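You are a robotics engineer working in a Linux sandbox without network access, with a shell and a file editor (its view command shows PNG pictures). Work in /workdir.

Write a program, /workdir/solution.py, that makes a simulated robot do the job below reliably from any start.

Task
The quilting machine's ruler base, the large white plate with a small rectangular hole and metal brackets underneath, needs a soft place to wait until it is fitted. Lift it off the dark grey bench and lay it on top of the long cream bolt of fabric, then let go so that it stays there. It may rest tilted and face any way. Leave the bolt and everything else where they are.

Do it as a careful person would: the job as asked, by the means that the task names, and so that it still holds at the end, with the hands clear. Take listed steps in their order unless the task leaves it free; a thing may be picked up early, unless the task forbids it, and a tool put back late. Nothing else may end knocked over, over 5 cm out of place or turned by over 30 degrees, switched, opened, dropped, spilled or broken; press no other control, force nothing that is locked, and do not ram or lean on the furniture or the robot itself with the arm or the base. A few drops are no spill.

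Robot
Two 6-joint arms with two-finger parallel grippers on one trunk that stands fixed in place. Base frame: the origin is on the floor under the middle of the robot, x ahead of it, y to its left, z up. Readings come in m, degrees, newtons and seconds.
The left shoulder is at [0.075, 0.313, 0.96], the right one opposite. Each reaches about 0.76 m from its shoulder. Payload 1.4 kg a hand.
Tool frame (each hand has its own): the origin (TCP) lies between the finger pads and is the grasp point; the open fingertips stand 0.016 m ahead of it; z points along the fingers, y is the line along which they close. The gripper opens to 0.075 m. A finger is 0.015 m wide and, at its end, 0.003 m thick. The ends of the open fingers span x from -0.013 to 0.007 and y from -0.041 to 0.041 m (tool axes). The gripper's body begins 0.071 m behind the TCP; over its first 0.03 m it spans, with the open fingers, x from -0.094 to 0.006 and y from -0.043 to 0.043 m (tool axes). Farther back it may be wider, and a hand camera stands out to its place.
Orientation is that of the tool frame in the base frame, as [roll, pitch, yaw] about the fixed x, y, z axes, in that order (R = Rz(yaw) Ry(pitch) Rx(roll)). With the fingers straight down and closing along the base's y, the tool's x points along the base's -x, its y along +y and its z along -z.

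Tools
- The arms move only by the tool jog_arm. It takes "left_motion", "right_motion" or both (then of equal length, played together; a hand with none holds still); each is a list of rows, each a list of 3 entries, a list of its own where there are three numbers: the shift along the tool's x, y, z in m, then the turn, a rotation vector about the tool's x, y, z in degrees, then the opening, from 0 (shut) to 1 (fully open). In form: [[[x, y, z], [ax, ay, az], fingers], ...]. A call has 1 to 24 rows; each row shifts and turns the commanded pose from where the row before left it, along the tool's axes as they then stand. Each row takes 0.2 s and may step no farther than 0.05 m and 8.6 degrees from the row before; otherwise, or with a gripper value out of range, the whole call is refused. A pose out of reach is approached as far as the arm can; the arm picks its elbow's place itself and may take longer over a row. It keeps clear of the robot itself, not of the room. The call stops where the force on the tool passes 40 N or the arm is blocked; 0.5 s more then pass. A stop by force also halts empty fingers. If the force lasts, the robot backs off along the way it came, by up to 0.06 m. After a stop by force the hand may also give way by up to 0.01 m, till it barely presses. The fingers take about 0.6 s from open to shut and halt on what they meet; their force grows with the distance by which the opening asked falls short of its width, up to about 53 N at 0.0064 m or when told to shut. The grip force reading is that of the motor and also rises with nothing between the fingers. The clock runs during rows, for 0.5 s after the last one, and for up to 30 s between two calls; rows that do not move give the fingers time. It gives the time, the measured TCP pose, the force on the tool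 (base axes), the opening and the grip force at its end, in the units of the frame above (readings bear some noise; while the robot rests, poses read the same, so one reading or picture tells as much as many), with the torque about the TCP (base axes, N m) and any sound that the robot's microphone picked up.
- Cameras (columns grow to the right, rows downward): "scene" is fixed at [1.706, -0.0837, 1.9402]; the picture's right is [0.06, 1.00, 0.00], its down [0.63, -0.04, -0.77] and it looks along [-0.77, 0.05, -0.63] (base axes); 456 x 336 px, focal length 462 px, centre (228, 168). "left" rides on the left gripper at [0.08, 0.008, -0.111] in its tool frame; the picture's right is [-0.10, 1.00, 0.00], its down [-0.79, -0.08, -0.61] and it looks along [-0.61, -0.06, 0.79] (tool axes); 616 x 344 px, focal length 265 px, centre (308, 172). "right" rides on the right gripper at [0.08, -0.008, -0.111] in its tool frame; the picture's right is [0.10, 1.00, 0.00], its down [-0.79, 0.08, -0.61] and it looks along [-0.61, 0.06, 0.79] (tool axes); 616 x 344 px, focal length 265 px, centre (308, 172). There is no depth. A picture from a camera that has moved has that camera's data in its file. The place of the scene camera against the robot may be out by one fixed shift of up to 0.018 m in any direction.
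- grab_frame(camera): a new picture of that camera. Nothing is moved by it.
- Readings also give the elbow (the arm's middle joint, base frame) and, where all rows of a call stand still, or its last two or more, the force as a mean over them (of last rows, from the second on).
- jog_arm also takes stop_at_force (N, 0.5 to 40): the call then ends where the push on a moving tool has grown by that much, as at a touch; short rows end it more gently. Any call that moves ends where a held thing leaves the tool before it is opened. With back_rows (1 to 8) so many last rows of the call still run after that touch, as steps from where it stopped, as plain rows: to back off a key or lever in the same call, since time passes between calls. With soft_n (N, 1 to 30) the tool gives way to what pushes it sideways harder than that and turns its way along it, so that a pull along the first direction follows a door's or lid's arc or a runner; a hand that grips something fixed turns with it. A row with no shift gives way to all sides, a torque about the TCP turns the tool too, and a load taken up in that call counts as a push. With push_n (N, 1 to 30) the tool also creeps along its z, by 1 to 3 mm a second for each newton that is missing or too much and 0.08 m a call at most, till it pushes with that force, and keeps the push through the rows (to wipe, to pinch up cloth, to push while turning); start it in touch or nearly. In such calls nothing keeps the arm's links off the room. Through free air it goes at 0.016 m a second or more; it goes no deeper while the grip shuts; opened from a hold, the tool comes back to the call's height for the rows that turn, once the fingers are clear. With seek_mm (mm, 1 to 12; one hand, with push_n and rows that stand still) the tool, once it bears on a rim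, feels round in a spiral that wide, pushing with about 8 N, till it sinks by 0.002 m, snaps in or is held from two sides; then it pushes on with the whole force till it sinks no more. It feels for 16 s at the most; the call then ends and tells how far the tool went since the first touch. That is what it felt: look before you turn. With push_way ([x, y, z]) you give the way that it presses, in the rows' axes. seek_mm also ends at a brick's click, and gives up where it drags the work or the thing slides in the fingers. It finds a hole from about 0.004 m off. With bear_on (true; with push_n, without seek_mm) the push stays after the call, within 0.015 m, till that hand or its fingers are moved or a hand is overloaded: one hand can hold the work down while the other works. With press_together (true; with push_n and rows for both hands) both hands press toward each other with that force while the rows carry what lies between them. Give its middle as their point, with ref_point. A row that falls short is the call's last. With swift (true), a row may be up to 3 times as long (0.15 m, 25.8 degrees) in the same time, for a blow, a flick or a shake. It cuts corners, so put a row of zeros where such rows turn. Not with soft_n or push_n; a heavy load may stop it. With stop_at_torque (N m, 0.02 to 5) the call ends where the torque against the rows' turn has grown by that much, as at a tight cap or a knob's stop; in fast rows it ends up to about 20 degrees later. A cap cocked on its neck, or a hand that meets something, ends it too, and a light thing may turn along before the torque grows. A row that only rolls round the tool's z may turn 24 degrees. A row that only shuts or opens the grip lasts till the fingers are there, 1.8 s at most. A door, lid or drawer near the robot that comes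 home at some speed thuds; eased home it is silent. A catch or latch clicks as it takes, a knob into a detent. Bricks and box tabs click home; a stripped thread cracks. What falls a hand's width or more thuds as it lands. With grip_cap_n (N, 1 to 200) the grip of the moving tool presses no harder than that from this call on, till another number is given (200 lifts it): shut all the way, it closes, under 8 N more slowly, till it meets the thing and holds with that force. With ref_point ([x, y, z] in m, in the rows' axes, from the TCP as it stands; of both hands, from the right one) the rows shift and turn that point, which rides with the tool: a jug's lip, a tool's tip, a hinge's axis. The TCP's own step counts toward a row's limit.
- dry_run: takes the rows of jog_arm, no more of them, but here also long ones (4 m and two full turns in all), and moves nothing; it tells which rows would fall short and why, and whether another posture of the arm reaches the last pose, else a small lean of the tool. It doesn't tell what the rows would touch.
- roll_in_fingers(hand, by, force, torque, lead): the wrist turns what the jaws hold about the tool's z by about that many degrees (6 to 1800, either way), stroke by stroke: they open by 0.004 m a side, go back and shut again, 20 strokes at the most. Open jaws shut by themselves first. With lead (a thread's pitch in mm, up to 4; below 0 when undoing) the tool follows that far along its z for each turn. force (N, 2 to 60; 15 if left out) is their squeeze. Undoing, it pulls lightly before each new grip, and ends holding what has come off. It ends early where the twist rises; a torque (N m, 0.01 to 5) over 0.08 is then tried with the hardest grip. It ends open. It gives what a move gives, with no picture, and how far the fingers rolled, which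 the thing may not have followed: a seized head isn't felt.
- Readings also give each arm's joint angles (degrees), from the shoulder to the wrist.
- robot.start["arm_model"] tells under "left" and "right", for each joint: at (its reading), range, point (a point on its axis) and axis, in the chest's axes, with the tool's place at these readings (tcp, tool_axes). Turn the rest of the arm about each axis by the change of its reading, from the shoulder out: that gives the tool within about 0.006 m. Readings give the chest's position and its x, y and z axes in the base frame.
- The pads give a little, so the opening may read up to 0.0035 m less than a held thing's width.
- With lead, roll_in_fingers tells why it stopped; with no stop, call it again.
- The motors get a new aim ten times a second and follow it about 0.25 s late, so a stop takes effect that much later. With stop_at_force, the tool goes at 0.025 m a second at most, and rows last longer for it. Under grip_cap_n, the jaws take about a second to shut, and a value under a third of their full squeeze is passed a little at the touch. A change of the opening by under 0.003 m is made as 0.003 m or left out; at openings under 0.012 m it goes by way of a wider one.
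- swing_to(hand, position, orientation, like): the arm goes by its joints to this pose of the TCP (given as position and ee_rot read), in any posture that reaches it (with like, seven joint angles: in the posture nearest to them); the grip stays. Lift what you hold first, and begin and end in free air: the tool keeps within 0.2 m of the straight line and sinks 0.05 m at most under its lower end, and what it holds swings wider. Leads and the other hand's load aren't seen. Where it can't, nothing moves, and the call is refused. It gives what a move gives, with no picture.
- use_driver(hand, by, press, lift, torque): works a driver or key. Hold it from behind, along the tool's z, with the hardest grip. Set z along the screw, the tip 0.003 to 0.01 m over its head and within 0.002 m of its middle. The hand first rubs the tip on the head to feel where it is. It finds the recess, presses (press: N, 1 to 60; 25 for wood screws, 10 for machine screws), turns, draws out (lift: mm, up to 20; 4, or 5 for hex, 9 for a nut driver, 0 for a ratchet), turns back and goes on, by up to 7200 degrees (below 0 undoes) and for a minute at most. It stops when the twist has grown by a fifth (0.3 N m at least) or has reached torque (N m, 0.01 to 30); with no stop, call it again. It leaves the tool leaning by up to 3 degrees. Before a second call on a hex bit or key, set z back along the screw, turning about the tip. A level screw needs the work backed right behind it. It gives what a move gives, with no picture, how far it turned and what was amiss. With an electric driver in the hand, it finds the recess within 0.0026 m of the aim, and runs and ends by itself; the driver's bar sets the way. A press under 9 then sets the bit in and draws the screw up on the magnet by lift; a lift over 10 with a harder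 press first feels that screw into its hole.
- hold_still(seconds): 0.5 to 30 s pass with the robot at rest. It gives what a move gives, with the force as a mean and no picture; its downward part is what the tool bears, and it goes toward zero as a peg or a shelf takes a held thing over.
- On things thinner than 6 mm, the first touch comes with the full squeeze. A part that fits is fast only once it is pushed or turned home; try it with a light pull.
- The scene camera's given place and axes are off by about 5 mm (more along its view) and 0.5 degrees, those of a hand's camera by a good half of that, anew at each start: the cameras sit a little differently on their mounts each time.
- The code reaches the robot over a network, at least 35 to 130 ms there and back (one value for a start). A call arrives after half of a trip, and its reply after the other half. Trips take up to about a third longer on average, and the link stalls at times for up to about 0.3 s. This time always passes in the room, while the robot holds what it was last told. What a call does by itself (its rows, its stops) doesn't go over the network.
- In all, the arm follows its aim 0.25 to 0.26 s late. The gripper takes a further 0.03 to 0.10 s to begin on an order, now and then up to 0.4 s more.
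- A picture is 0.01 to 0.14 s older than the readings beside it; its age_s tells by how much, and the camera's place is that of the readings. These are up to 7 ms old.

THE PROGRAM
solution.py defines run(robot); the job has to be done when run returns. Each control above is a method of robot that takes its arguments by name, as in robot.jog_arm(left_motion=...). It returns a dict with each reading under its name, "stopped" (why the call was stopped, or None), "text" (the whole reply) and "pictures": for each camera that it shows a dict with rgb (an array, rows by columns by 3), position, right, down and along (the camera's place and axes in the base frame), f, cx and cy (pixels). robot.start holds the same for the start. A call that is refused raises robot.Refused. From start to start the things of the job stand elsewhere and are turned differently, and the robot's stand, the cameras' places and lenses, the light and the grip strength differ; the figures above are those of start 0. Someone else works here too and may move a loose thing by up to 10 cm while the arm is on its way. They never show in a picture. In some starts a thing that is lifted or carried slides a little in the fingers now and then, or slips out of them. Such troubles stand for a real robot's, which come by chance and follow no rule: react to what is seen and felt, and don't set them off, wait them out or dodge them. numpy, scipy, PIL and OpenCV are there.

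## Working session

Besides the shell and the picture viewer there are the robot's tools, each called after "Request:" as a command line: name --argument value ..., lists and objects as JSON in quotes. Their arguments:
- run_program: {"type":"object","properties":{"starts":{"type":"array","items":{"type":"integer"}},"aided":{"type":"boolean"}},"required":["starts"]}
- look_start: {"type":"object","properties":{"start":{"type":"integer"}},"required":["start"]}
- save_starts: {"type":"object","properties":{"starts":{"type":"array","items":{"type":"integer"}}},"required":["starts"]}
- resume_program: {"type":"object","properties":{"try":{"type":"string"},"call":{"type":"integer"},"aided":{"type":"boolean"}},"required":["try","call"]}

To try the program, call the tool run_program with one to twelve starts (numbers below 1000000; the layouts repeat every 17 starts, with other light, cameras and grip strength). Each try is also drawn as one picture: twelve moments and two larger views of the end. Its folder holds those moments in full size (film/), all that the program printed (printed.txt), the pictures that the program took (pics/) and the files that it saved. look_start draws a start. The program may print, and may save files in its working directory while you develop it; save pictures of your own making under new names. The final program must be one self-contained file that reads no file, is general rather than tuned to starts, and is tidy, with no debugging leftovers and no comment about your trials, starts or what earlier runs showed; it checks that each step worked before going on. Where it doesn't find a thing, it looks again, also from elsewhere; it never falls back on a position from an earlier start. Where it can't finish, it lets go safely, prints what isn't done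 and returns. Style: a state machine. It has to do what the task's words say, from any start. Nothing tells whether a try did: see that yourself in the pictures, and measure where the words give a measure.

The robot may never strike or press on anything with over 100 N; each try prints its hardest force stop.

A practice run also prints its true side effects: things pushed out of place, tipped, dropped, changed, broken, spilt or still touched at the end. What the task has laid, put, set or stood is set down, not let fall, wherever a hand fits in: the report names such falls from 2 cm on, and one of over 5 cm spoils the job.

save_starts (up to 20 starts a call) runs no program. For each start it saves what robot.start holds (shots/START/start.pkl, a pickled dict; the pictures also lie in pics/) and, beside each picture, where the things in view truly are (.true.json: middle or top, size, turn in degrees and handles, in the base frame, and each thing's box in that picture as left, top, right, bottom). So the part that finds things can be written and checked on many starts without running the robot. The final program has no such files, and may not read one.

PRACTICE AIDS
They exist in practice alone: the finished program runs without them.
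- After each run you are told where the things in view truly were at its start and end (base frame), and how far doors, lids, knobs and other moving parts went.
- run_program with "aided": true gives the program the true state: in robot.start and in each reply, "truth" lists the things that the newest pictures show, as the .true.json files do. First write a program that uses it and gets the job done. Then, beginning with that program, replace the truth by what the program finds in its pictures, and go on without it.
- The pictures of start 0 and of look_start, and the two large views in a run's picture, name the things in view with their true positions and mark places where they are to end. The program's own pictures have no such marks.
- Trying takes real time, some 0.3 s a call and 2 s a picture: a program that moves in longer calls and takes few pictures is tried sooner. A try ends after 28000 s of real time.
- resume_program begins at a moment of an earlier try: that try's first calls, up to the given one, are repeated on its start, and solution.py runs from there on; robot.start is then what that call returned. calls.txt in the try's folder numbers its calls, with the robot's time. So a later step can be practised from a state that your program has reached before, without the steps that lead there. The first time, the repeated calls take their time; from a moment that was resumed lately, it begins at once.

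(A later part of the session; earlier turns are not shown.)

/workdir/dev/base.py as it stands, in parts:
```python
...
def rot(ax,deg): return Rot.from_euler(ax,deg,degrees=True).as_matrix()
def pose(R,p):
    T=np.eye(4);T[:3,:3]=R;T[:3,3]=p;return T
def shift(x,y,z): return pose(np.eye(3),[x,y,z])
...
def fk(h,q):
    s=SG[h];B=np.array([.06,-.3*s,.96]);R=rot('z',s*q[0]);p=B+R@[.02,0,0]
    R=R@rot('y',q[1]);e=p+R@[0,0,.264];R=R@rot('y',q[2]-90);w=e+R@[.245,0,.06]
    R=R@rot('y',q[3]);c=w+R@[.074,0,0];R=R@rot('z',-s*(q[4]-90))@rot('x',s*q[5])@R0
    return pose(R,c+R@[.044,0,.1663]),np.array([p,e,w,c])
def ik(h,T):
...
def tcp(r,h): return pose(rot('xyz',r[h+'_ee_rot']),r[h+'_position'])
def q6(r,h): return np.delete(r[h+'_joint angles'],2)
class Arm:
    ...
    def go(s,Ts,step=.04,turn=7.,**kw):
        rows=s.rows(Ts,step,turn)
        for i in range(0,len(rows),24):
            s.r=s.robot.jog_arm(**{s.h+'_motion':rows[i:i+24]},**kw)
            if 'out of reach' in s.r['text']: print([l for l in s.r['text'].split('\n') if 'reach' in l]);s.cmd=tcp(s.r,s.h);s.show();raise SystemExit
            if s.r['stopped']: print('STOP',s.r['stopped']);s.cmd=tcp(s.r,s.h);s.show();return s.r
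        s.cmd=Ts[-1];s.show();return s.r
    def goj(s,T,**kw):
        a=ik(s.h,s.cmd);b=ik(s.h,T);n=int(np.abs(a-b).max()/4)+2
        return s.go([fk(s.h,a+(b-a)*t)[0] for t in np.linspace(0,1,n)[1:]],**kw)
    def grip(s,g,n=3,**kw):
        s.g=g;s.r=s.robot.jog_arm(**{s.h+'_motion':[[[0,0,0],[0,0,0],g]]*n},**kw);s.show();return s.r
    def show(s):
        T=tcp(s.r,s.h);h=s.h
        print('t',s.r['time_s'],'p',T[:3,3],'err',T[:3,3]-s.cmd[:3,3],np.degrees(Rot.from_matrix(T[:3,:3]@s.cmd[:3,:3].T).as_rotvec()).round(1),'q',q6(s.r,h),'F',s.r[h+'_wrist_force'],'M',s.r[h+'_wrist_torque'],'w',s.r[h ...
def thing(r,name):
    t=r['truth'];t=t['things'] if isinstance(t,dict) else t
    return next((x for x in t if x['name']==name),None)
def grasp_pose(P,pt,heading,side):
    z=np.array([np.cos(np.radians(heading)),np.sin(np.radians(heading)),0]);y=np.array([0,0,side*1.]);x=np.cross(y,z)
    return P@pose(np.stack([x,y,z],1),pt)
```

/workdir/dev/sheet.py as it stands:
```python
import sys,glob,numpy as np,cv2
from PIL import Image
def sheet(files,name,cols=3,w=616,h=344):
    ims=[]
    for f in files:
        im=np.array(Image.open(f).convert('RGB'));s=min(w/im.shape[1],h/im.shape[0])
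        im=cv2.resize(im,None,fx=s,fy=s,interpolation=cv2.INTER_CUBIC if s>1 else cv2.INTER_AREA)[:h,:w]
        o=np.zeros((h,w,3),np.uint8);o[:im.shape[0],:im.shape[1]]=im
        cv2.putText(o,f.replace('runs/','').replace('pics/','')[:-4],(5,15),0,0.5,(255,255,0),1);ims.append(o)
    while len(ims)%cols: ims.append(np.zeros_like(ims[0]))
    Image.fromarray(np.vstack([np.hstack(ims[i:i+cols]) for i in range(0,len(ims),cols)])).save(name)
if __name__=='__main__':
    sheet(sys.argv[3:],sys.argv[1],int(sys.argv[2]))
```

View /workdir/dev/s.png

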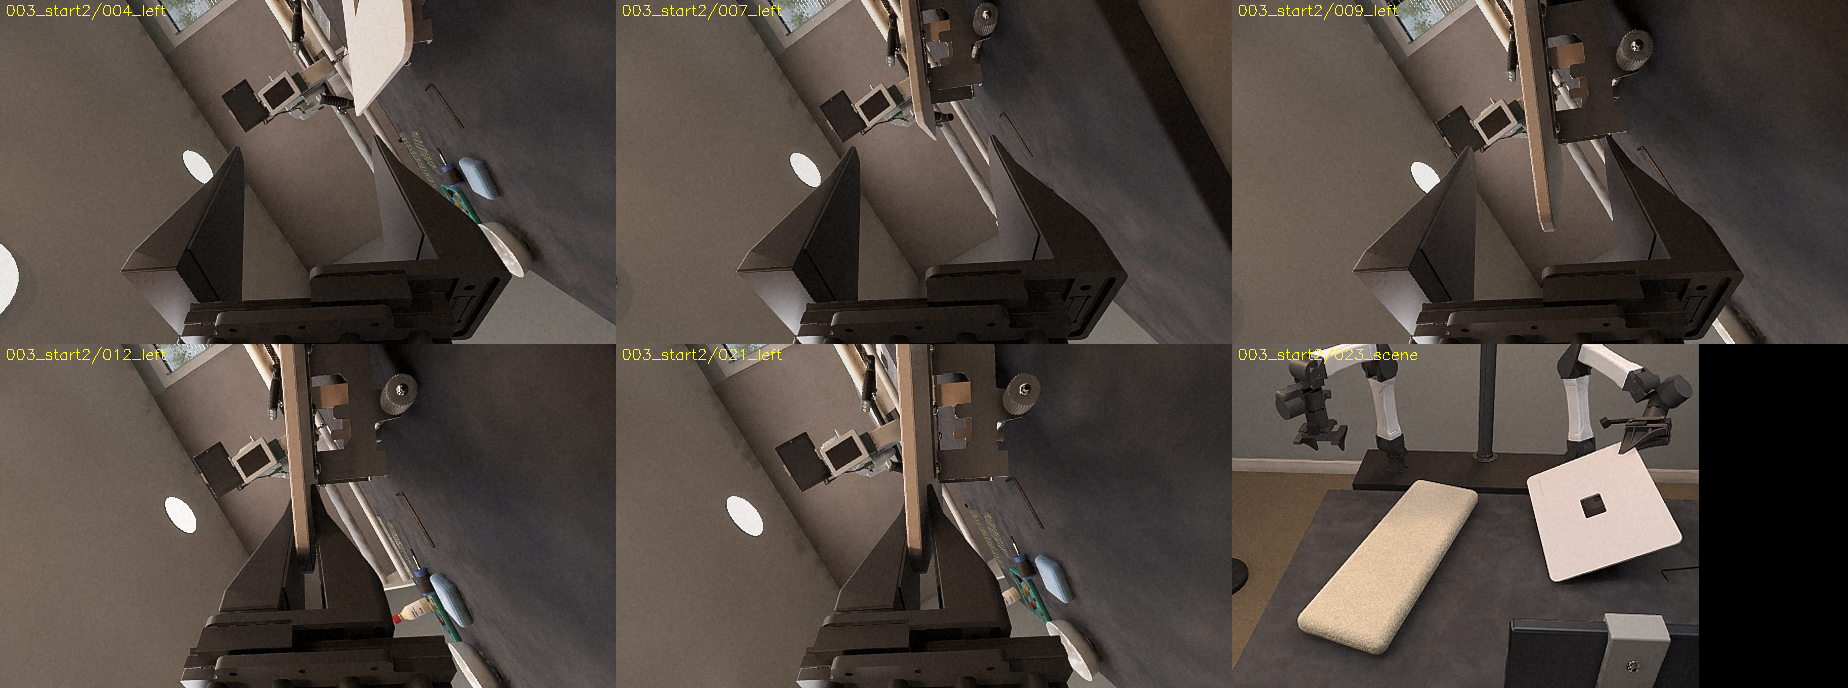

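```bash
cd /workdir; cat > /tmp/body.py <<'E'
def run(robot):
    L=Arm(robot,'left');L.show()
    P=pose(rot('xyz',[25.2,-.5,3]),[.528,.245,1.0115])
    G=grasp_pose(P,[-.122,.098,-.004],-35,-1)
    pre=G@shift(0,0,-.10)
    q=ik('left',L.cmd)
    L.goj(fk('left',q+[0,-12,-5,-20,0,0])[0])
    L.goj(shift(0,0,.02)@pre)
    L.go([pre])
    L.go([G],step=.02)
    L.grip(0,5)
    robot.grab_frame(camera='left')
    off=np.zeros(6);log=[]
    def goto(T,n=2,pic=True):
        nonlocal off
        qd=ik('left',T)
        for i in range(n):
            L.goj(fk('left',qd+off)[0],step=.012,turn=3)
            qm=q6(L.r,'left');print('   off',qd+off-qm,'qd',qd)
            log.append((qd+off,qm,L.r['left_wrist_force'],L.r['left_wrist_torque']))
            off=off+.9*(qd-qm)
        if pic:
            r=robot.grab_frame(camera='scene');print(thing(r,'ruler base'))
    for k in range(1,5): goto(shift(0,0,.035*k)@G,1,False)
    goto(shift(0,0,.14)@G,2)
    robot.grab_frame(camera='left')
    Pg=np.linalg.inv(P)@G
    for c,yaw in(([.56,.12,1.15],5),([.58,0,1.15],15),([.6,-.1,1.15],25),([.62,-.19,1.15],30)):
        goto(pose(rot('xyz',[25.2,-.5,yaw]),c)@Pg,2)
    robot.grab_frame(camera='left')
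    for z in(1.12,1.10,1.085,1.07,1.06):
        goto(pose(rot('xyz',[25.2,-.5,30]),[.62,-.19,z])@Pg,1)
    robot.grab_frame(camera='left')
    o=off.copy();qd=q6(L.r,'left')
    for f in(.75,.5,.25,0):
        L.goj(fk('left',qd+o*f)[0],step=.012,turn=3)
    r=robot.grab_frame(camera='scene');print(thing(r,'ruler base'))
    L.grip(.7,5)
    L.go([L.cmd@shift(0,0,-.1)],step=.02)
    r=robot.grab_frame(camera='scene');print(thing(r,'ruler base'))
    robot.grab_frame(camera='left')
    pickle.dump(log,open('log.pkl','wb'))
E
cat dev/base.py /tmp/body.py > solution.py; python3 - <<'E'
import sys;sys.path.insert(0,'dev')
from base import *
P=pose(rot('xyz',[25.2,-.5,3]),[.528,.245,1.0115])
G=grasp_pose(P,[-.122,.098,-.004],-35,-1);Pg=np.linalg.inv(P)@G
for c,yaw in(([.56,.12,1.15],5),([.58,0,1.15],15),([.6,-.1,1.15],25),([.62,-.19,1.15],30),([.62,-.19,1.06],30),([.62,-.19,1.06],40),([.62,-.19,1.06],10)):
    T=pose(rot('xyz',[25.2,-.5,yaw]),c)@Pg;print(ik('left',T),ik('left',T@shift(0,0,-.1)))
E
```

```text
[ -1.8696 -19.6613 111.2147  14.0586  61.7471  61.1098] [-17.9562 -33.589  111.4824  31.2222  46.3774  55.1971]
[ 33.4164 -11.5762 105.8401   9.9883 105.654   72.5656] [ 41.3265 -29.3107 111.0362  23.2336 113.3095  74.6798]
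[ 52.2146  11.6857  81.1946  16.1352 133.3172  81.9469] [ 64.2291   0.0566  87.1306  26.9113 144.5079  88.6554]
[ 59.2854  46.7108  25.6917  41.7283 144.5592  88.6951] [ 69.7252  34.5971  38.6357  49.2189 153.7819  98.348 ]
[ 59.2854  36.0816  65.6519  12.3973 144.5592  88.6951] [ 69.7252  25.9647  73.6833  22.8037 153.7819  98.348 ]
None None
[ 47.879   21.3625  90.2609  -6.4845 114.8087  75.1212] [ 54.7181   2.2855 107.735   -3.8963 121.3957  77.2092]
```

```bash
cd /workdir; sed -i 's/\[.62,-.19,1.15\]/[.59,-.17,1.14]/; s/\[.62,-.19,z\]/[.59,-.17,z]/' /tmp/body.py; cat dev/base.py /tmp/body.py > solution.py
```

```text
(no output)
```

Request:
run_program --starts '[2]' --aided true

```text
start 2: the program ran to its end; ended at 79 s after 47 calls; force stops 0; side effects: none; picture: runs/004_start2/film.png
truly, at the start (base frame, m): ruler base middle [0.528, 0.263, 0.974], turned 3.0 degrees; fabric bolt middle [0.622, -0.188, 0.967], turned -18.0 degrees; clamp bracket middle [0.478, 0.29, 1.001], slid to 0.0 (shut -0.002, open 0.0); left bench drawer middle [0.525, 0.474, 0.847], slid to 0.0 (shut 0.0, open 0.34); hex key middle [0.65, 0.45, 0.947], turned -80.0 degrees
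truly, at the end (base frame, m): ruler base middle [0.571, -0.246, 1.016], turned -1.0 degrees; fabric bolt middle [0.622, -0.188, 0.966], turned -18.0 degrees; clamp bracket middle [0.522, -0.225, 1.051], slid to 0.0 (shut -0.002, open 0.0); knurled clamp knob middle [0.52, -0.198, 1.015], turned to 0.0 degrees (shut 0.0, open 1584.0); right bench drawer middle [0.525, -0.094, 0.847], slid to 0.0 (shut 0.0, open 0.34)
truly, parts that move: clamp bracket slides from -2 (shut) to 0 (open) mm: 0 at the start, 0 to 0 on the way, 0 at the end; left bench drawer slides from 0 (shut) to 340 (open) mm: 0 at the start, 0 to 0 on the way, 0 at the end; knurled clamp knob turns from 0 (shut) to 1584 (open) degrees: 0 at the start, 0 to 0 on the way, 0 at the end; right bench drawer slides from 0 (shut) to 340 (open) mm: 0 at the start, 0 to 0 on the way, 0 at the end
  28.0605  72.1342  15.1066 146.3113  90.1164]
{'name': 'ruler base', 'centre': [0.575, -0.222, 1.028], 'size': [0.35, 0.285, 0.085], 'yaw': 11.0, 'tilt': 23, 'foot_top_z': [0.916, 1.139]}
STOP stopped in row 8 (left hand): the arm was blocked; the commanded pose is now the measured one
t 68.3 p [ 0.4371 -0.1592  1.1049] err [0. 0. 0.] [0. 0. 0.] q [ 61.8  29.2  74.3  11.1 147.2  86.5] F [0.7, 1.3, -0.3] M [0.48, -0.53, -0.24] w 0.0061 50.9 []
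   off [  0.3229  -3.8018  -2.1063 -10.0889   1.4843   6.7425] qd [ 61.214   27.9406  75.7227  11.6381 146.3113  90.1164]
{'name': 'ruler base', 'centre': [0.571, -0.224, 1.024], 'size': [0.35, 0.285, 0.085], 'yaw': 11.0, 'tilt': 24, 'foot_top_z': [0.915, 1.132]}
t 70.8 p [ 0.4394 -0.1524  1.1089] err [ 0.001   0.0001 -0.0812] [14.4  6.8 -0.4] q [ 61.5  27.5  78.1   8.  147.7  94.7] F [-0.2, -0.3, -6.0] M [0.52, 0.54, 0.05] w 0.0058 51.0 []
   off [ 0.0955 -3.1916 -2.419  -8.7551  0.1844  1.7973] qd [ 61.214   27.9843  77.9296   9.3876 146.3113  90.1164]
{'name': 'ruler base', 'centre': [0.574, -0.221, 1.031], 'size': [0.35, 0.285, 0.085], 'yaw': 13.0, 'tilt': 18, 'foot_top_z': [0.93, 1.133]}
t 72.0 p [ 0.4398 -0.152   1.1085] err [ 0.0006  0.0016 -0.0621] [11.1  5.2 -0.2] q [ 61.4  27.5  78.3   7.8 147.7  94.8] F [2.4, -7.4, -1.6] M [0.6, 0.48, 0.08] w 0.0058 51.2 []
t 73.0 p [ 0.4402 -0.1514  1.1073] err [ 0.0006  0.0028 -0.0427] [7.1 3.6 0.1] q [ 61.4  27.6  78.3   7.9 147.9  95.3] F [-1.9, 2.6, -3.3] M [0.39, 0.27, 0.15] w 0.0058 51.4 []
t 74.2 p [ 0.4398 -0.1511  1.1068] err [ 0.0002  0.0028 -0.0228] [3.5 1.9 0.3] q [ 61.4  27.6  78.4   8.1 148.   95.3] F [-1.1, 1.3, -4.4] M [0.27, -0.12, -0.06] w 0.0058 51.3 []
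t 75.3 p [ 0.4393 -0.1515  1.1059] err [ 0.0002  0.0011 -0.0034] [0.1 0.3 0.4] q [ 61.5  27.6  78.3   8.4 148.   95.2] F [0.8, 1.5, -0.9] M [0.29, -0.31, -0.04] w 0.0058 50.7 []
{'name': 'ruler base', 'centre': [0.574, -0.221, 1.032], 'size': [0.35, 0.285, 0.085], 'yaw': 13.0, 'tilt': 17, 'foot_top_z': [0.932, 1.131]}
t 77.1 p [ 0.4385 -0.1525  1.1067] err [-0.0006  0.0001 -0.0026] [0.3 0.1 0. ] q [ 61.6  27.6  78.4   7.9 147.8  94.6] F [0.5, -0.6, 1.3] M [0.15, 0.01, -0.05] w 0.0522 0.2 []
t 78.7 p [ 0.343  -0.1515  1.1299] err [ 0.0016 -0.0016 -0.0008] [1.5 0.7 0. ] q [ 72.9  20.8  79.   26.7 157.6 107.3] F [2.4, 1.4, -4.1] M [-0.04, 0.06, -0.12] w 0.0522 0.1 []
{'name': 'ruler base', 'centre': [0.571, -0.246, 1.016], 'size': [0.35, 0.285, 0.085], 'yaw': -1.0, 'tilt': 43, 'foot_top_z': [0.888, 1.145]}
```

```bash
cd /workdir; cut -c1-230 runs/004_start2/printed.txt | sed "s/'size': \[0.35, 0.285, 0.085\], //; s/'name': 'ruler base', //" | sed -n 7,66p;  python3 dev/sheet.py dev/s.png 3 $(ls runs/004_start2/pics/*_left.png | tail -n +2) 
```

```text
t 12.8 p [0.3979 0.3311 1.0563] err [-0.0032  0.0022 -0.0272] [-1.5  4.9  1.8] q [-32.6 -14.1 131.    6.   33.2  44. ] F [2.5, -2.1, -10.9] M [-0.09, -0.12, 0.13] w 0.0058 50.8 []
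   off [ 0.2195 -1.221  -2.2764 -2.1893 -1.9761  0.9078] qd [-32.3805 -15.321  128.7236   3.8107  31.2239  44.9078]
t 14.6 p [0.401  0.3324 1.0877] err [ 0.0005  0.0076 -0.0553] [-2.5 11.1  4.3] q [-32.1 -14.6 122.7  16.6  35.1  43.6] F [0.1, 0.4, -11.6] M [0.56, 0.78, -0.2] w 0.0065 50.6 []
   off [-0.0829 -2.6057 -3.4575 -6.5415 -5.6545  2.1249] qd [-32.3805 -16.1068 121.2912  12.0289  31.2239  44.9078]
t 16.4 p [0.4022 0.3319 1.143 ] err [ 0.0099  0.0146 -0.0609] [-3.  12.7  6.5] q [-32.2 -15.5 113.2  22.4  33.9  44.2] F [0.0, -0.6, -12.0] M [0.81, 1.08, 0.09] w 0.0065 51.2 []
   off [-0.2354 -2.72   -3.433  -8.5898 -7.943   2.7019] qd [-32.3805 -15.7649 113.0837  19.8945  31.2239  44.9078]
t 18.5 p [0.397  0.3256 1.1948] err [ 0.0116  0.0139 -0.0515] [-2.6 10.5  6. ] q [-32.4 -15.6 104.3  26.9  30.5  44.7] F [-1.8, -4.6, -11.3] M [0.76, 1.16, 0.14] w 0.0065 50.6 []
   off [-0.1978 -1.4959 -3.7092 -7.6358 -6.9515  2.839 ] qd [-32.3805 -14.4024 104.0122  27.6035  31.2239  44.9078]
t 19.3 p [0.4006 0.328  1.191 ] err [ 0.0101  0.0126 -0.0504] [-2.5 10.2  5.5] q [-32.4 -14.6 104.2  26.9  30.7  45.1] F [-1.7, -0.9, -8.3] M [0.78, 1.09, -0.14] w 0.0065 51.3 []
   off [-0.1803 -1.418  -3.8682 -7.0026 -6.4999  2.6261] qd [-32.3805 -14.4024 104.0122  27.6035  31.2239  44.9078]
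t 20.1 p [0.4005 0.3279 1.1901] err [ 0.0089  0.0115 -0.0499] [-2.5 10.   5.1] q [-32.5 -14.5 104.   27.2  30.7  45.1] F [-1.7, -1.2, -10.7] M [0.77, 1.04, -0.12] w 0.0065 51.3 []
   off [-0.0627 -1.3402 -3.8372 -6.6695 -6.0284  2.4531] qd [-32.3805 -14.4024 104.0122  27.6035  31.2239  44.9078]
{'centre': [0.522, 0.253, 1.112], 'yaw': 0.0, 'tilt': 28, 'foot_top_z': [1.004, 1.219]}
t 24.1 p [0.4207 0.1941 1.1579] err [ 0.0031  0.0084 -0.0922] [ 2.9 19.7  2.9] q [ -1.9 -17.7 110.2  22.5  59.4  60.4] F [3.7, 1.8, -6.3] M [0.77, 1.08, -0.13] w 0.0065 50.9 []
   off [ -0.0442  -3.3112  -2.8238 -15.1513  -3.7337   3.1821] qd [ -1.8696 -19.6613 111.2147  14.0586  61.7471  61.1098]
STOP stopped in row 4 (left hand): the arm was blocked; the commanded pose is now the measured one
t 26.1 p [0.4133 0.204  1.1187] err [0. 0. 0.] [0. 0. 0.] q [ -2.  -18.3 113.9  26.2  63.3  59.5] F [-2.2, 0.8, -5.0] M [0.22, 0.59, -0.06] w 0.0058 51.1 []
   off [  0.0832  -4.4764  -5.6106 -26.4485  -5.5214   4.721 ] qd [ -1.8696 -19.6613 111.2147  14.0586  61.7471  61.1098]
{'centre': [0.519, 0.131, 1.015], 'yaw': 2.0, 'tilt': 30, 'foot_top_z': [0.874, 1.157]}
STOP stopped in row 24 (left hand): the arm was blocked; the commanded pose is now the measured one
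t 32.2 p [0.4086 0.0838 1.1368] err [0. 0. 0.] [0. 0. 0.] q [ 26.6 -15.6 110.   20.4  90.7  64.5] F [-0.2, 1.2, -5.2] M [-0.51, -0.43, -0.4] w 0.0065 50.6 []
   off [  6.8865  -0.3165  -9.5019 -35.6461   9.5879  12.6255] qd [ 33.4164 -11.5762 105.8401   9.9883 105.654   72.5656]
STOP stopped in row 24 (left hand): the arm was blocked; the commanded pose is now the measured one
t 38.1 p [0.4255 0.0472 1.1474] err [0. 0. 0.] [0. 0. 0.] q [ 35.5 -10.6 107.1  15.  106.1  69.9] F [-13.4, 8.2, -10.9] M [-1.41, -1.25, 0.41] w 0.0058 38.9 []
   off [  4.1212  -1.695  -10.3458 -39.6166   7.6465  14.4845] qd [ 33.4164 -11.5762 105.8401   9.9883 105.654   72.5656]
{'centre': [0.543, -0.023, 1.05], 'yaw': 4.0, 'tilt': 31, 'foot_top_z': [0.921, 1.179]}
STOP stopped in row 24 (left hand): the arm was blocked; the commanded pose is now the measured one
t 44.2 p [ 0.4447 -0.0514  1.2345] err [0. 0. 0.] [0. 0. 0.] q [ 52.1   6.4  84.8   7.1 135.1  76. ] F [0.3, -1.2, -6.8] M [0.28, 1.31, 0.2] w 0.0068 50.8 []
   off [  4.4441   3.6883 -13.8252 -30.0802   5.9084  20.1649] qd [ 52.2146  11.6857  81.1946  16.1352 133.3172  81.9469]
t 49.1 p [ 0.4258 -0.0552  1.398 ] err [-0.0013  0.0238  0.0021] [0.4 0.5 4.3] q [ 56.2  11.9  70.8 -15.9 143.   99.5] F [-4.8, 10.0, -17.6] M [0.59, 1.42, -0.01] w 0.0065 51.2 []
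   off [ 0.4473  2.9455 -3.07    1.0514 -3.5961  2.0171] qd [ 52.2146  11.6857  81.1946  16.1352 133.3172  81.9469]
{'centre': [0.573, -0.119, 1.433], 'yaw': 18.0, 'tilt': 32, 'foot_top_z': [1.321, 1.545]}
STOP stopped in row 22 (left hand): the arm was blocked; the commanded pose is now the measured one
t 54.7 p [ 0.4272 -0.2034  1.1406] err [0. 0. 0.] [0. 0. 0.] q [ 62.6  48.4  25.1  49.4 138.1  84.8] F [-4.9, 7.3, -13.3] M [0.27, 0.42, -0.15] w 0.0058 51.3 []
   off [ -0.5402 -14.4691  25.7468 -22.171    5.5835   9.0888] qd [ 61.214   30.964   54.9563  29.3811 146.3113  90.1164]
STOP stopped in row 14 (left hand): the arm was blocked; the commanded pose is now the measured one
t 58.6 p [ 0.4186 -0.1167  1.1092] err [0. 0. 0.] [0. 0. 0.] q [ 61.8  20.2  84.4  15.1 148.7  93.9] F [-2.9, 4.0, -4.2] M [0.24, -0.1, -0.22] w 0.0058 51.4 []
   off [-0.9876 -1.9615 -6.6826 -5.888   2.3736  4.7735] qd [ 61.214   30.964   54.9563  29.3811 146.3113  90.1164]
{'centre': [0.553, -0.168, 1.027], 'yaw': 17.0, 'tilt': 23, 'foot_top_z': [0.916, 1.138]}
t 62.3 p [ 0.4422 -0.1316  1.1631] err [-0.0044  0.004  -0.0814] [14.4  8.2 -2.4] q [ 59.9  25.9  65.7  24.7 146.3  93.4] F [-6.3, 9.4, -14.1] M [0.34, 1.26, -0.07] w 0.0065 51.0 []
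   off [ 0.385   0.4259 -7.3038 -8.2129  2.6238  1.8683] qd [ 61.214   29.3638  62.1344  23.8032 146.3113  90.1164]
{'centre': [0.571, -0.186, 1.073], 'yaw': 17.0, 'tilt': 23, 'foot_top_z': [0.954, 1.192]}
t 63.8 p [ 0.4444 -0.151   1.1386] err [-0.0004  0.006  -0.081 ] [15.5  8.1 -1.5] q [ 60.8  29.7  65.5  20.9 146.9  90.3] F [-5.2, 10.5, -13.7] M [0.47, 0.86, 0.31] w 0.0068 50.8 []
   off [  0.6676  -1.1942  -4.2834 -10.3119   2.0339   2.013 ] qd [ 61.214   28.4263  68.1638  18.7114 146.3113  90.1164]
{'centre': [0.57, -0.214, 1.042], 'yaw': 12.0, 'tilt': 26, 'foot_top_z': [0.917, 1.167]}
STOP stopped in row 2 (left hand): the arm was blocked; the commanded pose is now the measured one
t 65.4 p [ 0.4435 -0.1555  1.1111] err [0. 0. 0.] [0. 0. 0.] q [ 60.9  29.7  71.   15.7 146.   88.9] F [-1.3, 2.6, -3.0] M [-0.2, -0.39, -0.11] w 0.0061 50.1 []
   off [  0.9403  -2.7063  -3.4156 -10.6864   2.4041   3.2478] qd [ 61.214   28.0605  72.1342  15.1066 146.3113  90.1164]
{'centre': [0.575, -0.222, 1.028], 'yaw': 11.0, 'tilt': 23, 'foot_top_z': [0.916, 1.139]}
STOP stopped in row 8 (left hand): the arm was blocked; the commanded pose is now the measured one
t 68.3 p [ 0.4371 -0.1592  1.1049] err [0. 0. 0.] [0. 0. 0.] q [ 61.8  29.2  74.3  11.1 147.2  86.5] F [0.7, 1.3, -0.3] M [0.48, -0.53, -0.24] w 0.0061 50.9 []
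   off [  0.3229  -3.8018  -2.1063 -10.0889   1.4843   6.7425] qd [ 61.214   27.9406  75.7227  11.6381 146.3113  90.1164]
{'centre': [0.571, -0.224, 1.024], 'yaw': 11.0, 'tilt': 24, 'foot_top_z': [0.915, 1.132]}
t 70.8 p [ 0.4394 -0.1524  1.1089] err [ 0.001   0.0001 -0.0812] [14.4  6.8 -0.4] q [ 61.5  27.5  78.1   8.  147.7  94.7] F [-0.2, -0.3, -6.0] M [0.52, 0.54, 0.05] w 0.0058 51.0 []
   off [ 0.0955 -3.1916 -2.419  -8.7551  0.1844  1.7973] qd [ 61.214   27.9843  77.9296   9.3876 146.3113  90.1164]
{'centre': [0.574, -0.221, 1.031], 'yaw': 13.0, 'tilt': 18, 'foot_top_z': [0.93, 1.133]}
t 72.0 p [ 0.4398 -0.152   1.1085] err [ 0.0006  0.0016 -0.0621] [11.1  5.2 -0.2] q [ 61.4  27.5  78.3   7.8 147.7  94.8] F [2.4, -7.4, -1.6] M [0.6, 0.48, 0.08] w 0.0058 51.2 []
t 73.0 p [ 0.4402 -0.1514  1.1073] err [ 0.0006  0.0028 -0.0427] [7.1 3.6 0.1] q [ 61.4  27.6  78.3   7.9 147.9  95.3] F [-1.9, 2.6, -3.3] M [0.39, 0.27, 0.15] w 0.0058 51.4 []
t 74.2 p [ 0.4398 -0.1511  1.1068] err [ 0.0002  0.0028 -0.0228] [3.5 1.9 0.3] q [ 61.4  27.6  78.4   8.1 148.   95.3] F [-1.1, 1.3, -4.4] M [0.27, -0.12, -0.06] w 0.0058 51.3 []
t 75.3 p [ 0.4393 -0.1515  1.1059] err [ 0.0002  0.0011 -0.0034] [0.1 0.3 0.4] q [ 61.5  27.6  78.3   8.4 148.   95.2] F [0.8, 1.5, -0.9] M [0.29, -0.31, -0.04] w 0.0058 50.7 []
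```

View /workdir/runs/004_start2/film.png

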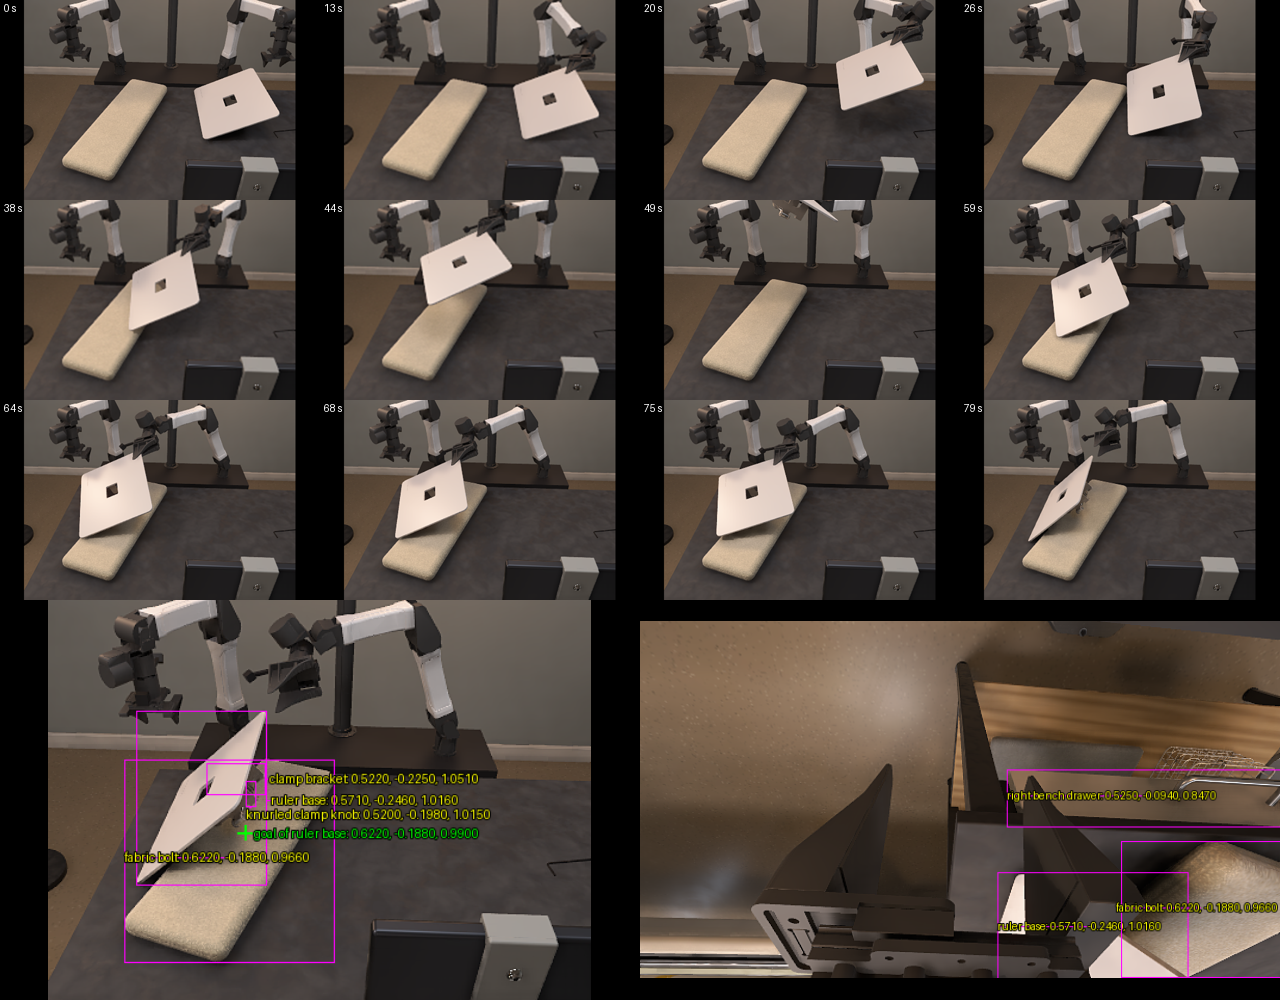

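View /workdir/dev/s.png

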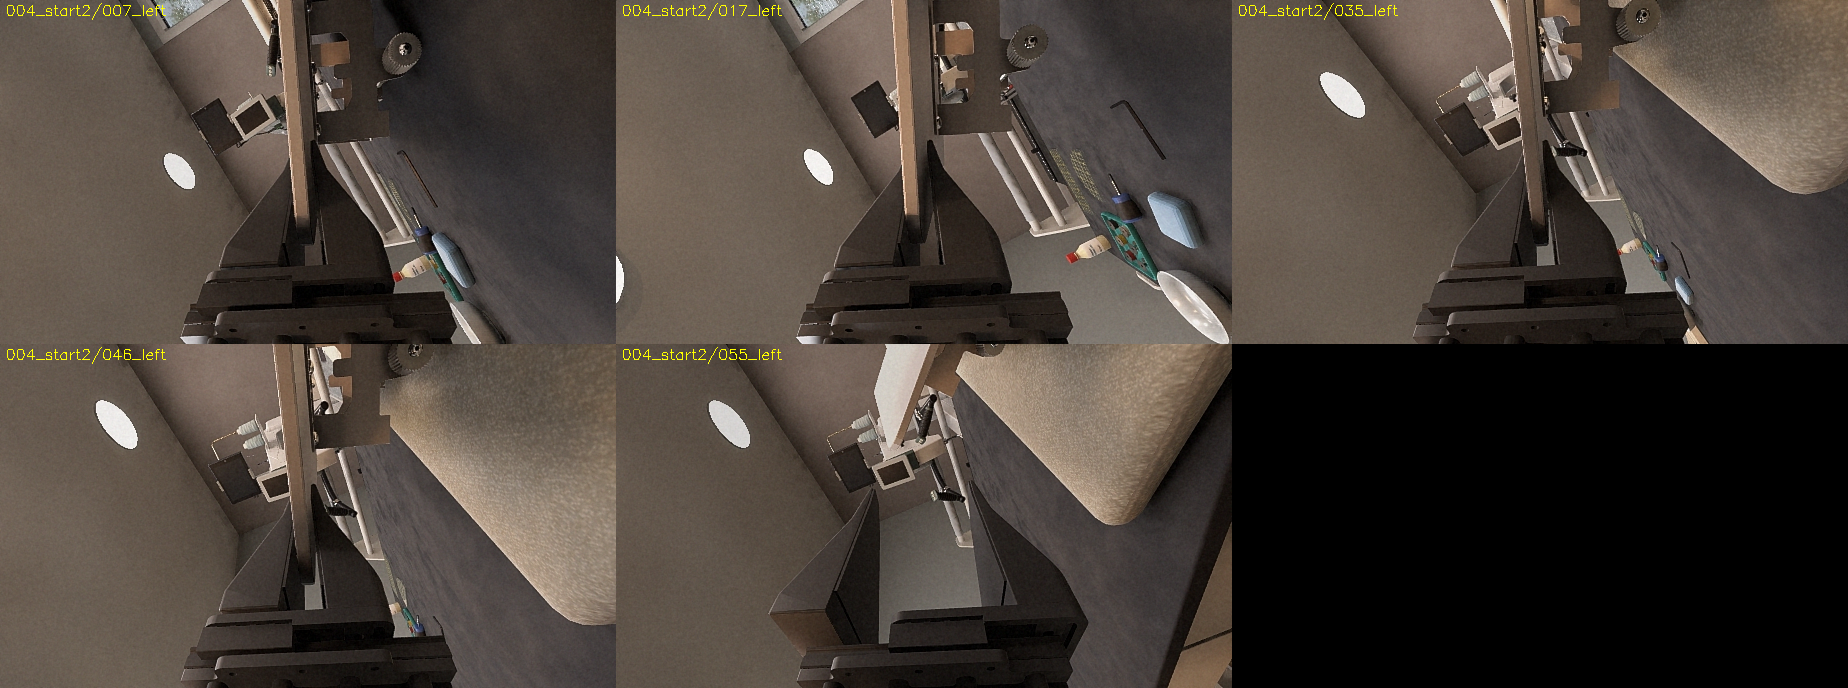

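```bash
cd /workdir; cat > /tmp/body.py <<'E'
def run(robot):
    L=Arm(robot,'left');L.g=0
    log=[]
    def rec(qc,r,tag):
        T=tcp(r,'left');C=fk('left',qc)[0];qm=q6(r,'left')
        print(tag,r['time_s'],'qc',qc.round(1),'off',(qc-qm).round(1),'e %.4f'%np.linalg.norm(T[:3,3]-C[:3,3]),'ang %.1f'%np.degrees(Rot.from_matrix(T[:3,:3].T@C[:3,:3]).magnitude()),'z %.3f'%T[2,3],r['stopped'])
        log.append((qc,qm,r['stopped']))
    def swing(q):
        T=fk('left',q)[0]
        r=robot.swing_to(hand='left',position=T[:3,3].tolist(),orientation=Rot.from_matrix(T[:3,:3]).as_euler('xyz',degrees=True).tolist(),like=np.insert(q,2,0).tolist())
        L.cmd=T;rec(q,r,'swing');return r
    q=np.array([-32.,-16,85,35,25,47]);r=swing(q);print(r['text'])
    for q6_ in (35,42,49,56,63,70,80,90):
        q=np.array([-25.,-20,85,25-(q6_-25)*.35,q6_,52+(q6_-25)*.2])
        rows=L.rows([fk('left',q)[0]],.02,4);r=robot.jog_arm(left_motion=rows);L.cmd=fk('left',q)[0];rec(q,r,'move ')
        if r['stopped']: print(r['text']);swing(q);continue
        r=robot.hold_still(seconds=2);rec(q,r,'hold ')
        if r['stopped']: swing(q);continue
        r=robot.jog_arm(left_motion=[[[0,0,0],[0,0,0],0]]*8);rec(q,r,'still')
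        if r['stopped']: swing(q);continue
        rows=L.rows([shift(0,0,.01)@L.cmd,L.cmd],.002,4);r=robot.jog_arm(left_motion=rows);rec(q,r,'creep')
        if r['stopped']: swing(q);continue
    robot.grab_frame(camera='scene')
    pickle.dump(log,open('log.pkl','wb'))
E
cat dev/base.py /tmp/body.py > solution.py; sed -n 1,16p runs/004_start2/calls.txt; ls runs/004_start2
```

```text
1 2.6 s jog_arm
2 7.0 s jog_arm
3 7.8 s jog_arm
4 9.5 s jog_arm
5 11.5 s jog_arm
6 11.6 s grab_frame
7 12.8 s jog_arm
8 14.6 s jog_arm
9 16.4 s jog_arm
10 18.5 s jog_arm
11 19.3 s jog_arm
12 20.1 s jog_arm
13 20.2 s grab_frame
14 20.3 s grab_frame
15 24.1 s jog_arm
16 26.1 s jog_arm
calls.txt
film
film.png
log.pkl
pics
printed.txt
solution.py
```

Request:
resume_program --try "004_start2" --call 14 --aided true

```text
start 2: the program ran to its end; ended at 76 s after 30 calls; force stops 0; side effects: ruler base is still touched; picture: runs/005_start2/film.png
truly, at the start (base frame, m): ruler base middle [0.528, 0.263, 0.974], turned 3.0 degrees; fabric bolt middle [0.622, -0.188, 0.967], turned -18.0 degrees; clamp bracket middle [0.478, 0.29, 1.001], slid to 0.0 (shut -0.002, open 0.0); left bench drawer middle [0.525, 0.474, 0.847], slid to 0.0 (shut 0.0, open 0.34); hex key middle [0.65, 0.45, 0.947], turned -80.0 degrees
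truly, at the end (base frame, m): ruler base middle [0.579, 0.47, 1.252], turned 39.0 degrees; fabric bolt middle [0.622, -0.188, 0.967], turned -18.0 degrees; clamp bracket middle [0.522, 0.461, 1.277], slid to -0.0 (shut -0.002, open 0.0); knurled clamp knob middle [0.511, 0.474, 1.235], turned to 0.0 degrees (shut 0.0, open 1584.0); hex key middle [0.65, 0.45, 0.947], turned -80.0 degrees
truly, parts that move: clamp bracket slides from -2 (shut) to 0 (open) mm: 0 at the start, 0 to 0 on the way, -0 at the end; left bench drawer slides from 0 (shut) to 340 (open) mm: 0 at the start, 0 to 0 on the way, 0 at the end; knurled clamp knob turns from 0 (shut) to 1584 (open) degrees: 0 at the start, 0 to 0 on the way, 0 at the end
e 0.1143 ang 21.5 z 1.296 None
move  72.2 qc [-25.  -20.   85.    5.8  80.   63. ] off [  0.1  -5.7  -6.8 -36.2  -2.8   8.2] e 0.2348 ang 48.2 z 1.190 stopped in row 3 (left hand): the arm was blocked; the commanded pose is now the measured one
time_s: 72.2
left_position: [0.4212, 0.4068, 1.1898]
left_ee_rot: [-123.2, 26.9, -89.6]
left_wrist_force: [-1.2, 0.3, -8.4]
left_wrist_torque: [-0.06, 1.2, -0.13]
left_width: 0.0068
left_finger_force: 50.8
left_joint angles: [-25.1, -14.3, 0.0, 91.8, 42.0, 82.8, 54.8]
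left_elbow: [0.019, 0.2811, 1.216]
right_position: [0.2366, -0.4637, 1.0349]
right_ee_rot: [-179.3, 0.0, 179.8]
right_wrist_force: [1.2, -0.2, -0.5]
right_wrist_torque: [-0.01, 0.01, -0.02]
right_width: 0.0749
right_finger_force: 0.0
right_joint angles: [-36.2, 1.3, 0.0, 90.7, 87.5, 90.6, -36.1]
right_elbow: [0.0808, -0.3149, 1.2241]
left joints allow a turn about the tool's z of: [170.0, -60.0]
chest position: [0.0001, 0.0001, 0.9601]
chest axes: [[1.0, 0.0, -0.0002], [0.0, 1.0, -0.0002], [0.0002, 0.0002, 1.0]]
stops so far: 4
stopped in row 3 (left hand): the arm was blocked; the commanded pose is now the measured one
swing 73.1 qc [-25.  -20.   85.    5.8  80.   63. ] off [ -0.1  -4.1  -3.2 -17.4  -1.8   4.1] e 0.1296 ang 24.4 z 1.301 None
move  74.8 qc [-25.  -20.   85.    2.2  90.   65. ] off [  0.5  -5.6  -5.8 -36.6  -0.8   8.4] e 0.2370 ang 48.8 z 1.207 stopped in row 3 (left hand): the arm was blocked; the commanded pose is now the measured one
time_s: 74.8
left_position: [0.4233, 0.4351, 1.207]
left_ee_rot: [-119.6, 30.2, -79.6]
left_wrist_force: [-1.8, 0.1, -7.6]
left_wrist_torque: [-0.09, 1.23, -0.08]
left_width: 0.0068
left_finger_force: 50.4
left_joint angles: [-25.5, -14.4, 0.0, 90.8, 38.8, 90.8, 56.6]
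left_elbow: [0.019, 0.28, 1.2159]
right_position: [0.2366, -0.4637, 1.0349]
right_ee_rot: [-179.3, 0.0, 179.8]
right_wrist_force: [1.1, -0.3, 0.2]
right_wrist_torque: [0.05, 0.03, 0.01]
right_width: 0.0749
right_finger_force: 0.1
right_joint angles: [-36.2, 1.3, 0.0, 90.7, 87.5, 90.6, -36.1]
right_elbow: [0.0808, -0.3149, 1.2241]
left joints allow a turn about the tool's z of: [180.0, -50.0]
chest position: [0.0, 0.0, 0.9601]
chest axes: [[1.0, 0.0001, -0.0002], [-0.0001, 1.0, -0.0002], [0.0002, 0.0002, 1.0]]
stops so far: 5
stopped in row 3 (left hand): the arm was blocked; the commanded pose is now the measured one
swing 75.8 qc [-25.  -20.   85.    2.2  90.   65. ] off [ -0.1  -3.3  -4.5 -17.2  -2.    4.7] e 0.1388 ang 25.7 z 1.311 None
```

```bash
cd /workdir; grep -E '^(swing|move|hold|still|creep)' runs/005_start2/printed.txt | cut -c1-150; sed -n 1,24p runs/005_start2/printed.txt | grep -vE '^(right|chest|left_)' | cut -c1-200
```

```text
swing 21.3 qc [-32. -16.  85.  35.  25.  47.] off [ 0.  -1.7 -3.2 -6.7 -6.7  2.1] e 0.0515 ang 11.8 z 1.255 None
move  22.7 qc [-25.  -20.   85.   21.5  35.   54. ] off [ -0.1  -2.5  -2.7 -10.9  -2.4   2.6] e 0.0604 ang 14.3 z 1.292 None
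hold  25.3 qc [-25.  -20.   85.   21.5  35.   54. ] off [ -0.1  -2.5  -2.7 -11.   -2.3   2.6] e 0.0604 ang 14.3 z 1.292 None
still 27.6 qc [-25.  -20.   85.   21.5  35.   54. ] off [ -0.1  -2.5  -2.7 -10.9  -2.3   2.6] e 0.0605 ang 14.3 z 1.292 None
creep 30.6 qc [-25.  -20.   85.   21.5  35.   54. ] off [  0.1  -2.5  -2.6 -11.1  -2.2   2.6] e 0.0598 ang 14.4 z 1.293 None
move  31.8 qc [-25.  -20.   85.   19.   42.   55.4] off [  0.2  -2.5  -2.6 -12.6  -1.8   2.7] e 0.0685 ang 15.9 z 1.292 None
hold  34.4 qc [-25.  -20.   85.   19.   42.   55.4] off [  0.2  -2.5  -2.6 -12.6  -1.7   2.7] e 0.0687 ang 16.0 z 1.292 None
still 36.6 qc [-25.  -20.   85.   19.   42.   55.4] off [  0.2  -2.5  -2.7 -12.6  -1.7   2.7] e 0.0688 ang 16.0 z 1.292 None
creep 39.4 qc [-25.  -20.   85.   19.   42.   55.4] off [  0.   -2.7  -2.6 -13.   -1.8   2.7] e 0.0707 ang 16.6 z 1.290 None
move  40.5 qc [-25.  -20.   85.   16.6  49.   56.8] off [  0.2  -2.5  -2.8 -14.1  -1.7   2.8] e 0.0797 ang 17.9 z 1.291 None
hold  43.0 qc [-25.  -20.   85.   16.6  49.   56.8] off [  0.3  -2.5  -2.8 -14.1  -1.7   2.8] e 0.0800 ang 17.9 z 1.291 None
still 45.3 qc [-25.  -20.   85.   16.6  49.   56.8] off [  0.3  -2.5  -2.8 -14.1  -1.7   2.8] e 0.0801 ang 17.9 z 1.291 None
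creep 48.1 qc [-25.  -20.   85.   16.6  49.   56.8] off [  0.1  -3.3  -2.3 -14.9  -1.8   2.7] e 0.0838 ang 19.0 z 1.287 None
move  49.1 qc [-25.  -20.   85.   14.2  56.   58.2] off [  0.2  -3.1  -2.5 -15.7  -1.8   2.8] e 0.0925 ang 20.1 z 1.290 None
hold  51.7 qc [-25.  -20.   85.   14.2  56.   58.2] off [  0.2  -3.1  -2.5 -15.7  -1.8   2.8] e 0.0926 ang 20.1 z 1.290 None
still 53.9 qc [-25.  -20.   85.   14.2  56.   58.2] off [  0.2  -3.1  -2.5 -15.7  -1.8   2.8] e 0.0926 ang 20.1 z 1.290 None
creep 57.0 qc [-25.  -20.   85.   14.2  56.   58.2] off [  0.4  -5.6  -5.  -31.4  -4.7   5. ] e 0.1732 ang 39.9 z 1.208 stopped in row 10 (left hand):
swing 57.9 qc [-25.  -20.   85.   14.2  56.   58.2] off [  0.1  -3.1  -3.5 -14.6  -3.7   3.3] e 0.0986 ang 20.0 z 1.286 None
move  59.0 qc [-25.  -20.   85.   11.7  63.   59.6] off [  0.2  -2.7  -3.6 -16.   -1.4   4. ] e 0.1044 ang 20.8 z 1.290 None
hold  61.6 qc [-25.  -20.   85.   11.7  63.   59.6] off [  0.1  -2.7  -3.5 -16.   -1.4   4. ] e 0.1042 ang 20.8 z 1.291 None
still 63.8 qc [-25.  -20.   85.   11.7  63.   59.6] off [  0.1  -2.7  -3.5 -16.   -1.4   4. ] e 0.1041 ang 20.8 z 1.291 None
creep 67.1 qc [-25.  -20.   85.   11.7  63.   59.6] off [  0.4  -6.2  -5.4 -33.   -4.2   7.6] e 0.1964 ang 42.3 z 1.197 stopped in row 11 (left hand):
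swing 68.0 qc [-25.  -20.   85.   11.7  63.   59.6] off [  0.1  -3.5  -3.  -15.3  -2.8   4.7] e 0.1052 ang 20.3 z 1.292 None
move  69.5 qc [-25.  -20.   85.    9.3  70.   61. ] off [  0.6  -5.5  -6.1 -33.2  -2.5   7.5] e 0.2056 ang 43.1 z 1.200 stopped in row 2 (left hand): 
swing 70.5 qc [-25.  -20.   85.    9.3  70.   61. ] off [  0.2  -3.1  -3.9 -15.4  -2.4   4.5] e 0.1143 ang 21.5 z 1.296 None
move  72.2 qc [-25.  -20.   85.    5.8  80.   63. ] off [  0.1  -5.7  -6.8 -36.2  -2.8   8.2] e 0.2348 ang 48.2 z 1.190 stopped in row 3 (left hand): 
swing 73.1 qc [-25.  -20.   85.    5.8  80.   63. ] off [ -0.1  -4.1  -3.2 -17.4  -1.8   4.1] e 0.1296 ang 24.4 z 1.301 None
move  74.8 qc [-25.  -20.   85.    2.2  90.   65. ] off [  0.5  -5.6  -5.8 -36.6  -0.8   8.4] e 0.2370 ang 48.8 z 1.207 stopped in row 3 (left hand): 
swing 75.8 qc [-25.  -20.   85.    2.2  90.   65. ] off [ -0.1  -3.3  -4.5 -17.2  -2.    4.7] e 0.1388 ang 25.7 z 1.311 None
swing 21.3 qc [-32. -16.  85.  35.  25.  47.] off [ 0.  -1.7 -3.2 -6.7 -6.7  2.1] e 0.0515 ang 11.8 z 1.255 None
time_s: 21.3
move  22.7 qc [-25.  -20.   85.   21.5  35.   54. ] off [ -0.1  -2.5  -2.7 -10.9  -2.4   2.6] e 0.0604 ang 14.3 z 1.292 None
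hold  25.3 qc [-25.  -20.   85.   21.5  35.   54. ] off [ -0.1  -2.5  -2.7 -11.   -2.3   2.6] e 0.0604 ang 14.3 z 1.292 None
still 27.6 qc [-25.  -20.   85.   21.5  35.   54. ] off [ -0.1  -2.5  -2.7 -10.9  -2.3   2.6] e 0.0605 ang 14.3 z 1.292 None
creep 30.6 qc [-25.  -20.   85.   21.5  35.   54. ] off [  0.1  -2.5  -2.6 -11.1  -2.2   2.6] e 0.0598 ang 14.4 z 1.293 None
```

```bash
cd /workdir; cat >> dev/base.py <<'E'
def swing(robot,h,q):
    T=fk(h,q)[0]
    return robot.swing_to(hand=h,position=T[:3,3].tolist(),orientation=Rot.from_matrix(T[:3,:3]).as_euler('xyz',degrees=True).tolist(),like=np.insert(q,2,0).tolist())
E
python3 - <<'E'
import sys;sys.path.insert(0,'dev')
from base import *
P=pose(rot('xyz',[25.2,-.5,3]),[.528,.245,1.0115])
G=grasp_pose(P,[-.122,.098,-.004],-35,-1);Pg=np.linalg.inv(P)@G
for e,c in(([0,0,0],[.58,.1,1.35]),([-20,0,0],[.58,.1,1.35]),([0,-20,0],[.56,.1,1.38])):
    print(ik('left',pose(rot('xyz',e),c)@Pg))
for q in([30,-10,130,-40,70,0],[45,10,125,-55,70,0],[20,25,105,-45,30,0],[55,15,125,-60,90,0]):
    T=fk('right',q)[0];c=T@[.08,-.008,-.111,1];a=T[:3,:3]@[-.61,.06,.79];d=np.array([.58,.1,1.33])-c[:3]
    print(T[:3,3],c,a,d/np.linalg.norm(d),np.linalg.norm(d))
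E
```

```text
[-5.8543 -5.5573 80.0705 15.4869 49.1457 90.    ]
[ -2.8372 -11.9586 108.5001 -20.4623  54.6288 114.7669]
[ -5.9486 -11.3534 103.5811 -23.8682  49.4387  92.6742]
[ 0.4219 -0.0254  1.1461] [ 0.3701 -0.1078  1.0497  1.    ] [0.3606 0.5853 0.7261] [0.5155 0.5103 0.6883] 0.40723641243593467
[0.3846 0.105  1.0858] [0.3558 0.012  0.9894 1.    ] [0.1968 0.6587 0.7261] [0.5374 0.211  0.8165] 0.4171302732398771
[0.4977 0.0126 1.0576] [ 0.493  -0.0957  0.9737  1.    ] [0.0269 0.7698 0.6376] [0.2092 0.4707 0.8571] 0.4157167206303077
[0.3675 0.1391 1.0643] [0.3193 0.0564 0.9662 1.    ] [0.3363 0.5849 0.7379] [0.5798 0.097  0.809 ] 0.44966847352204836
```

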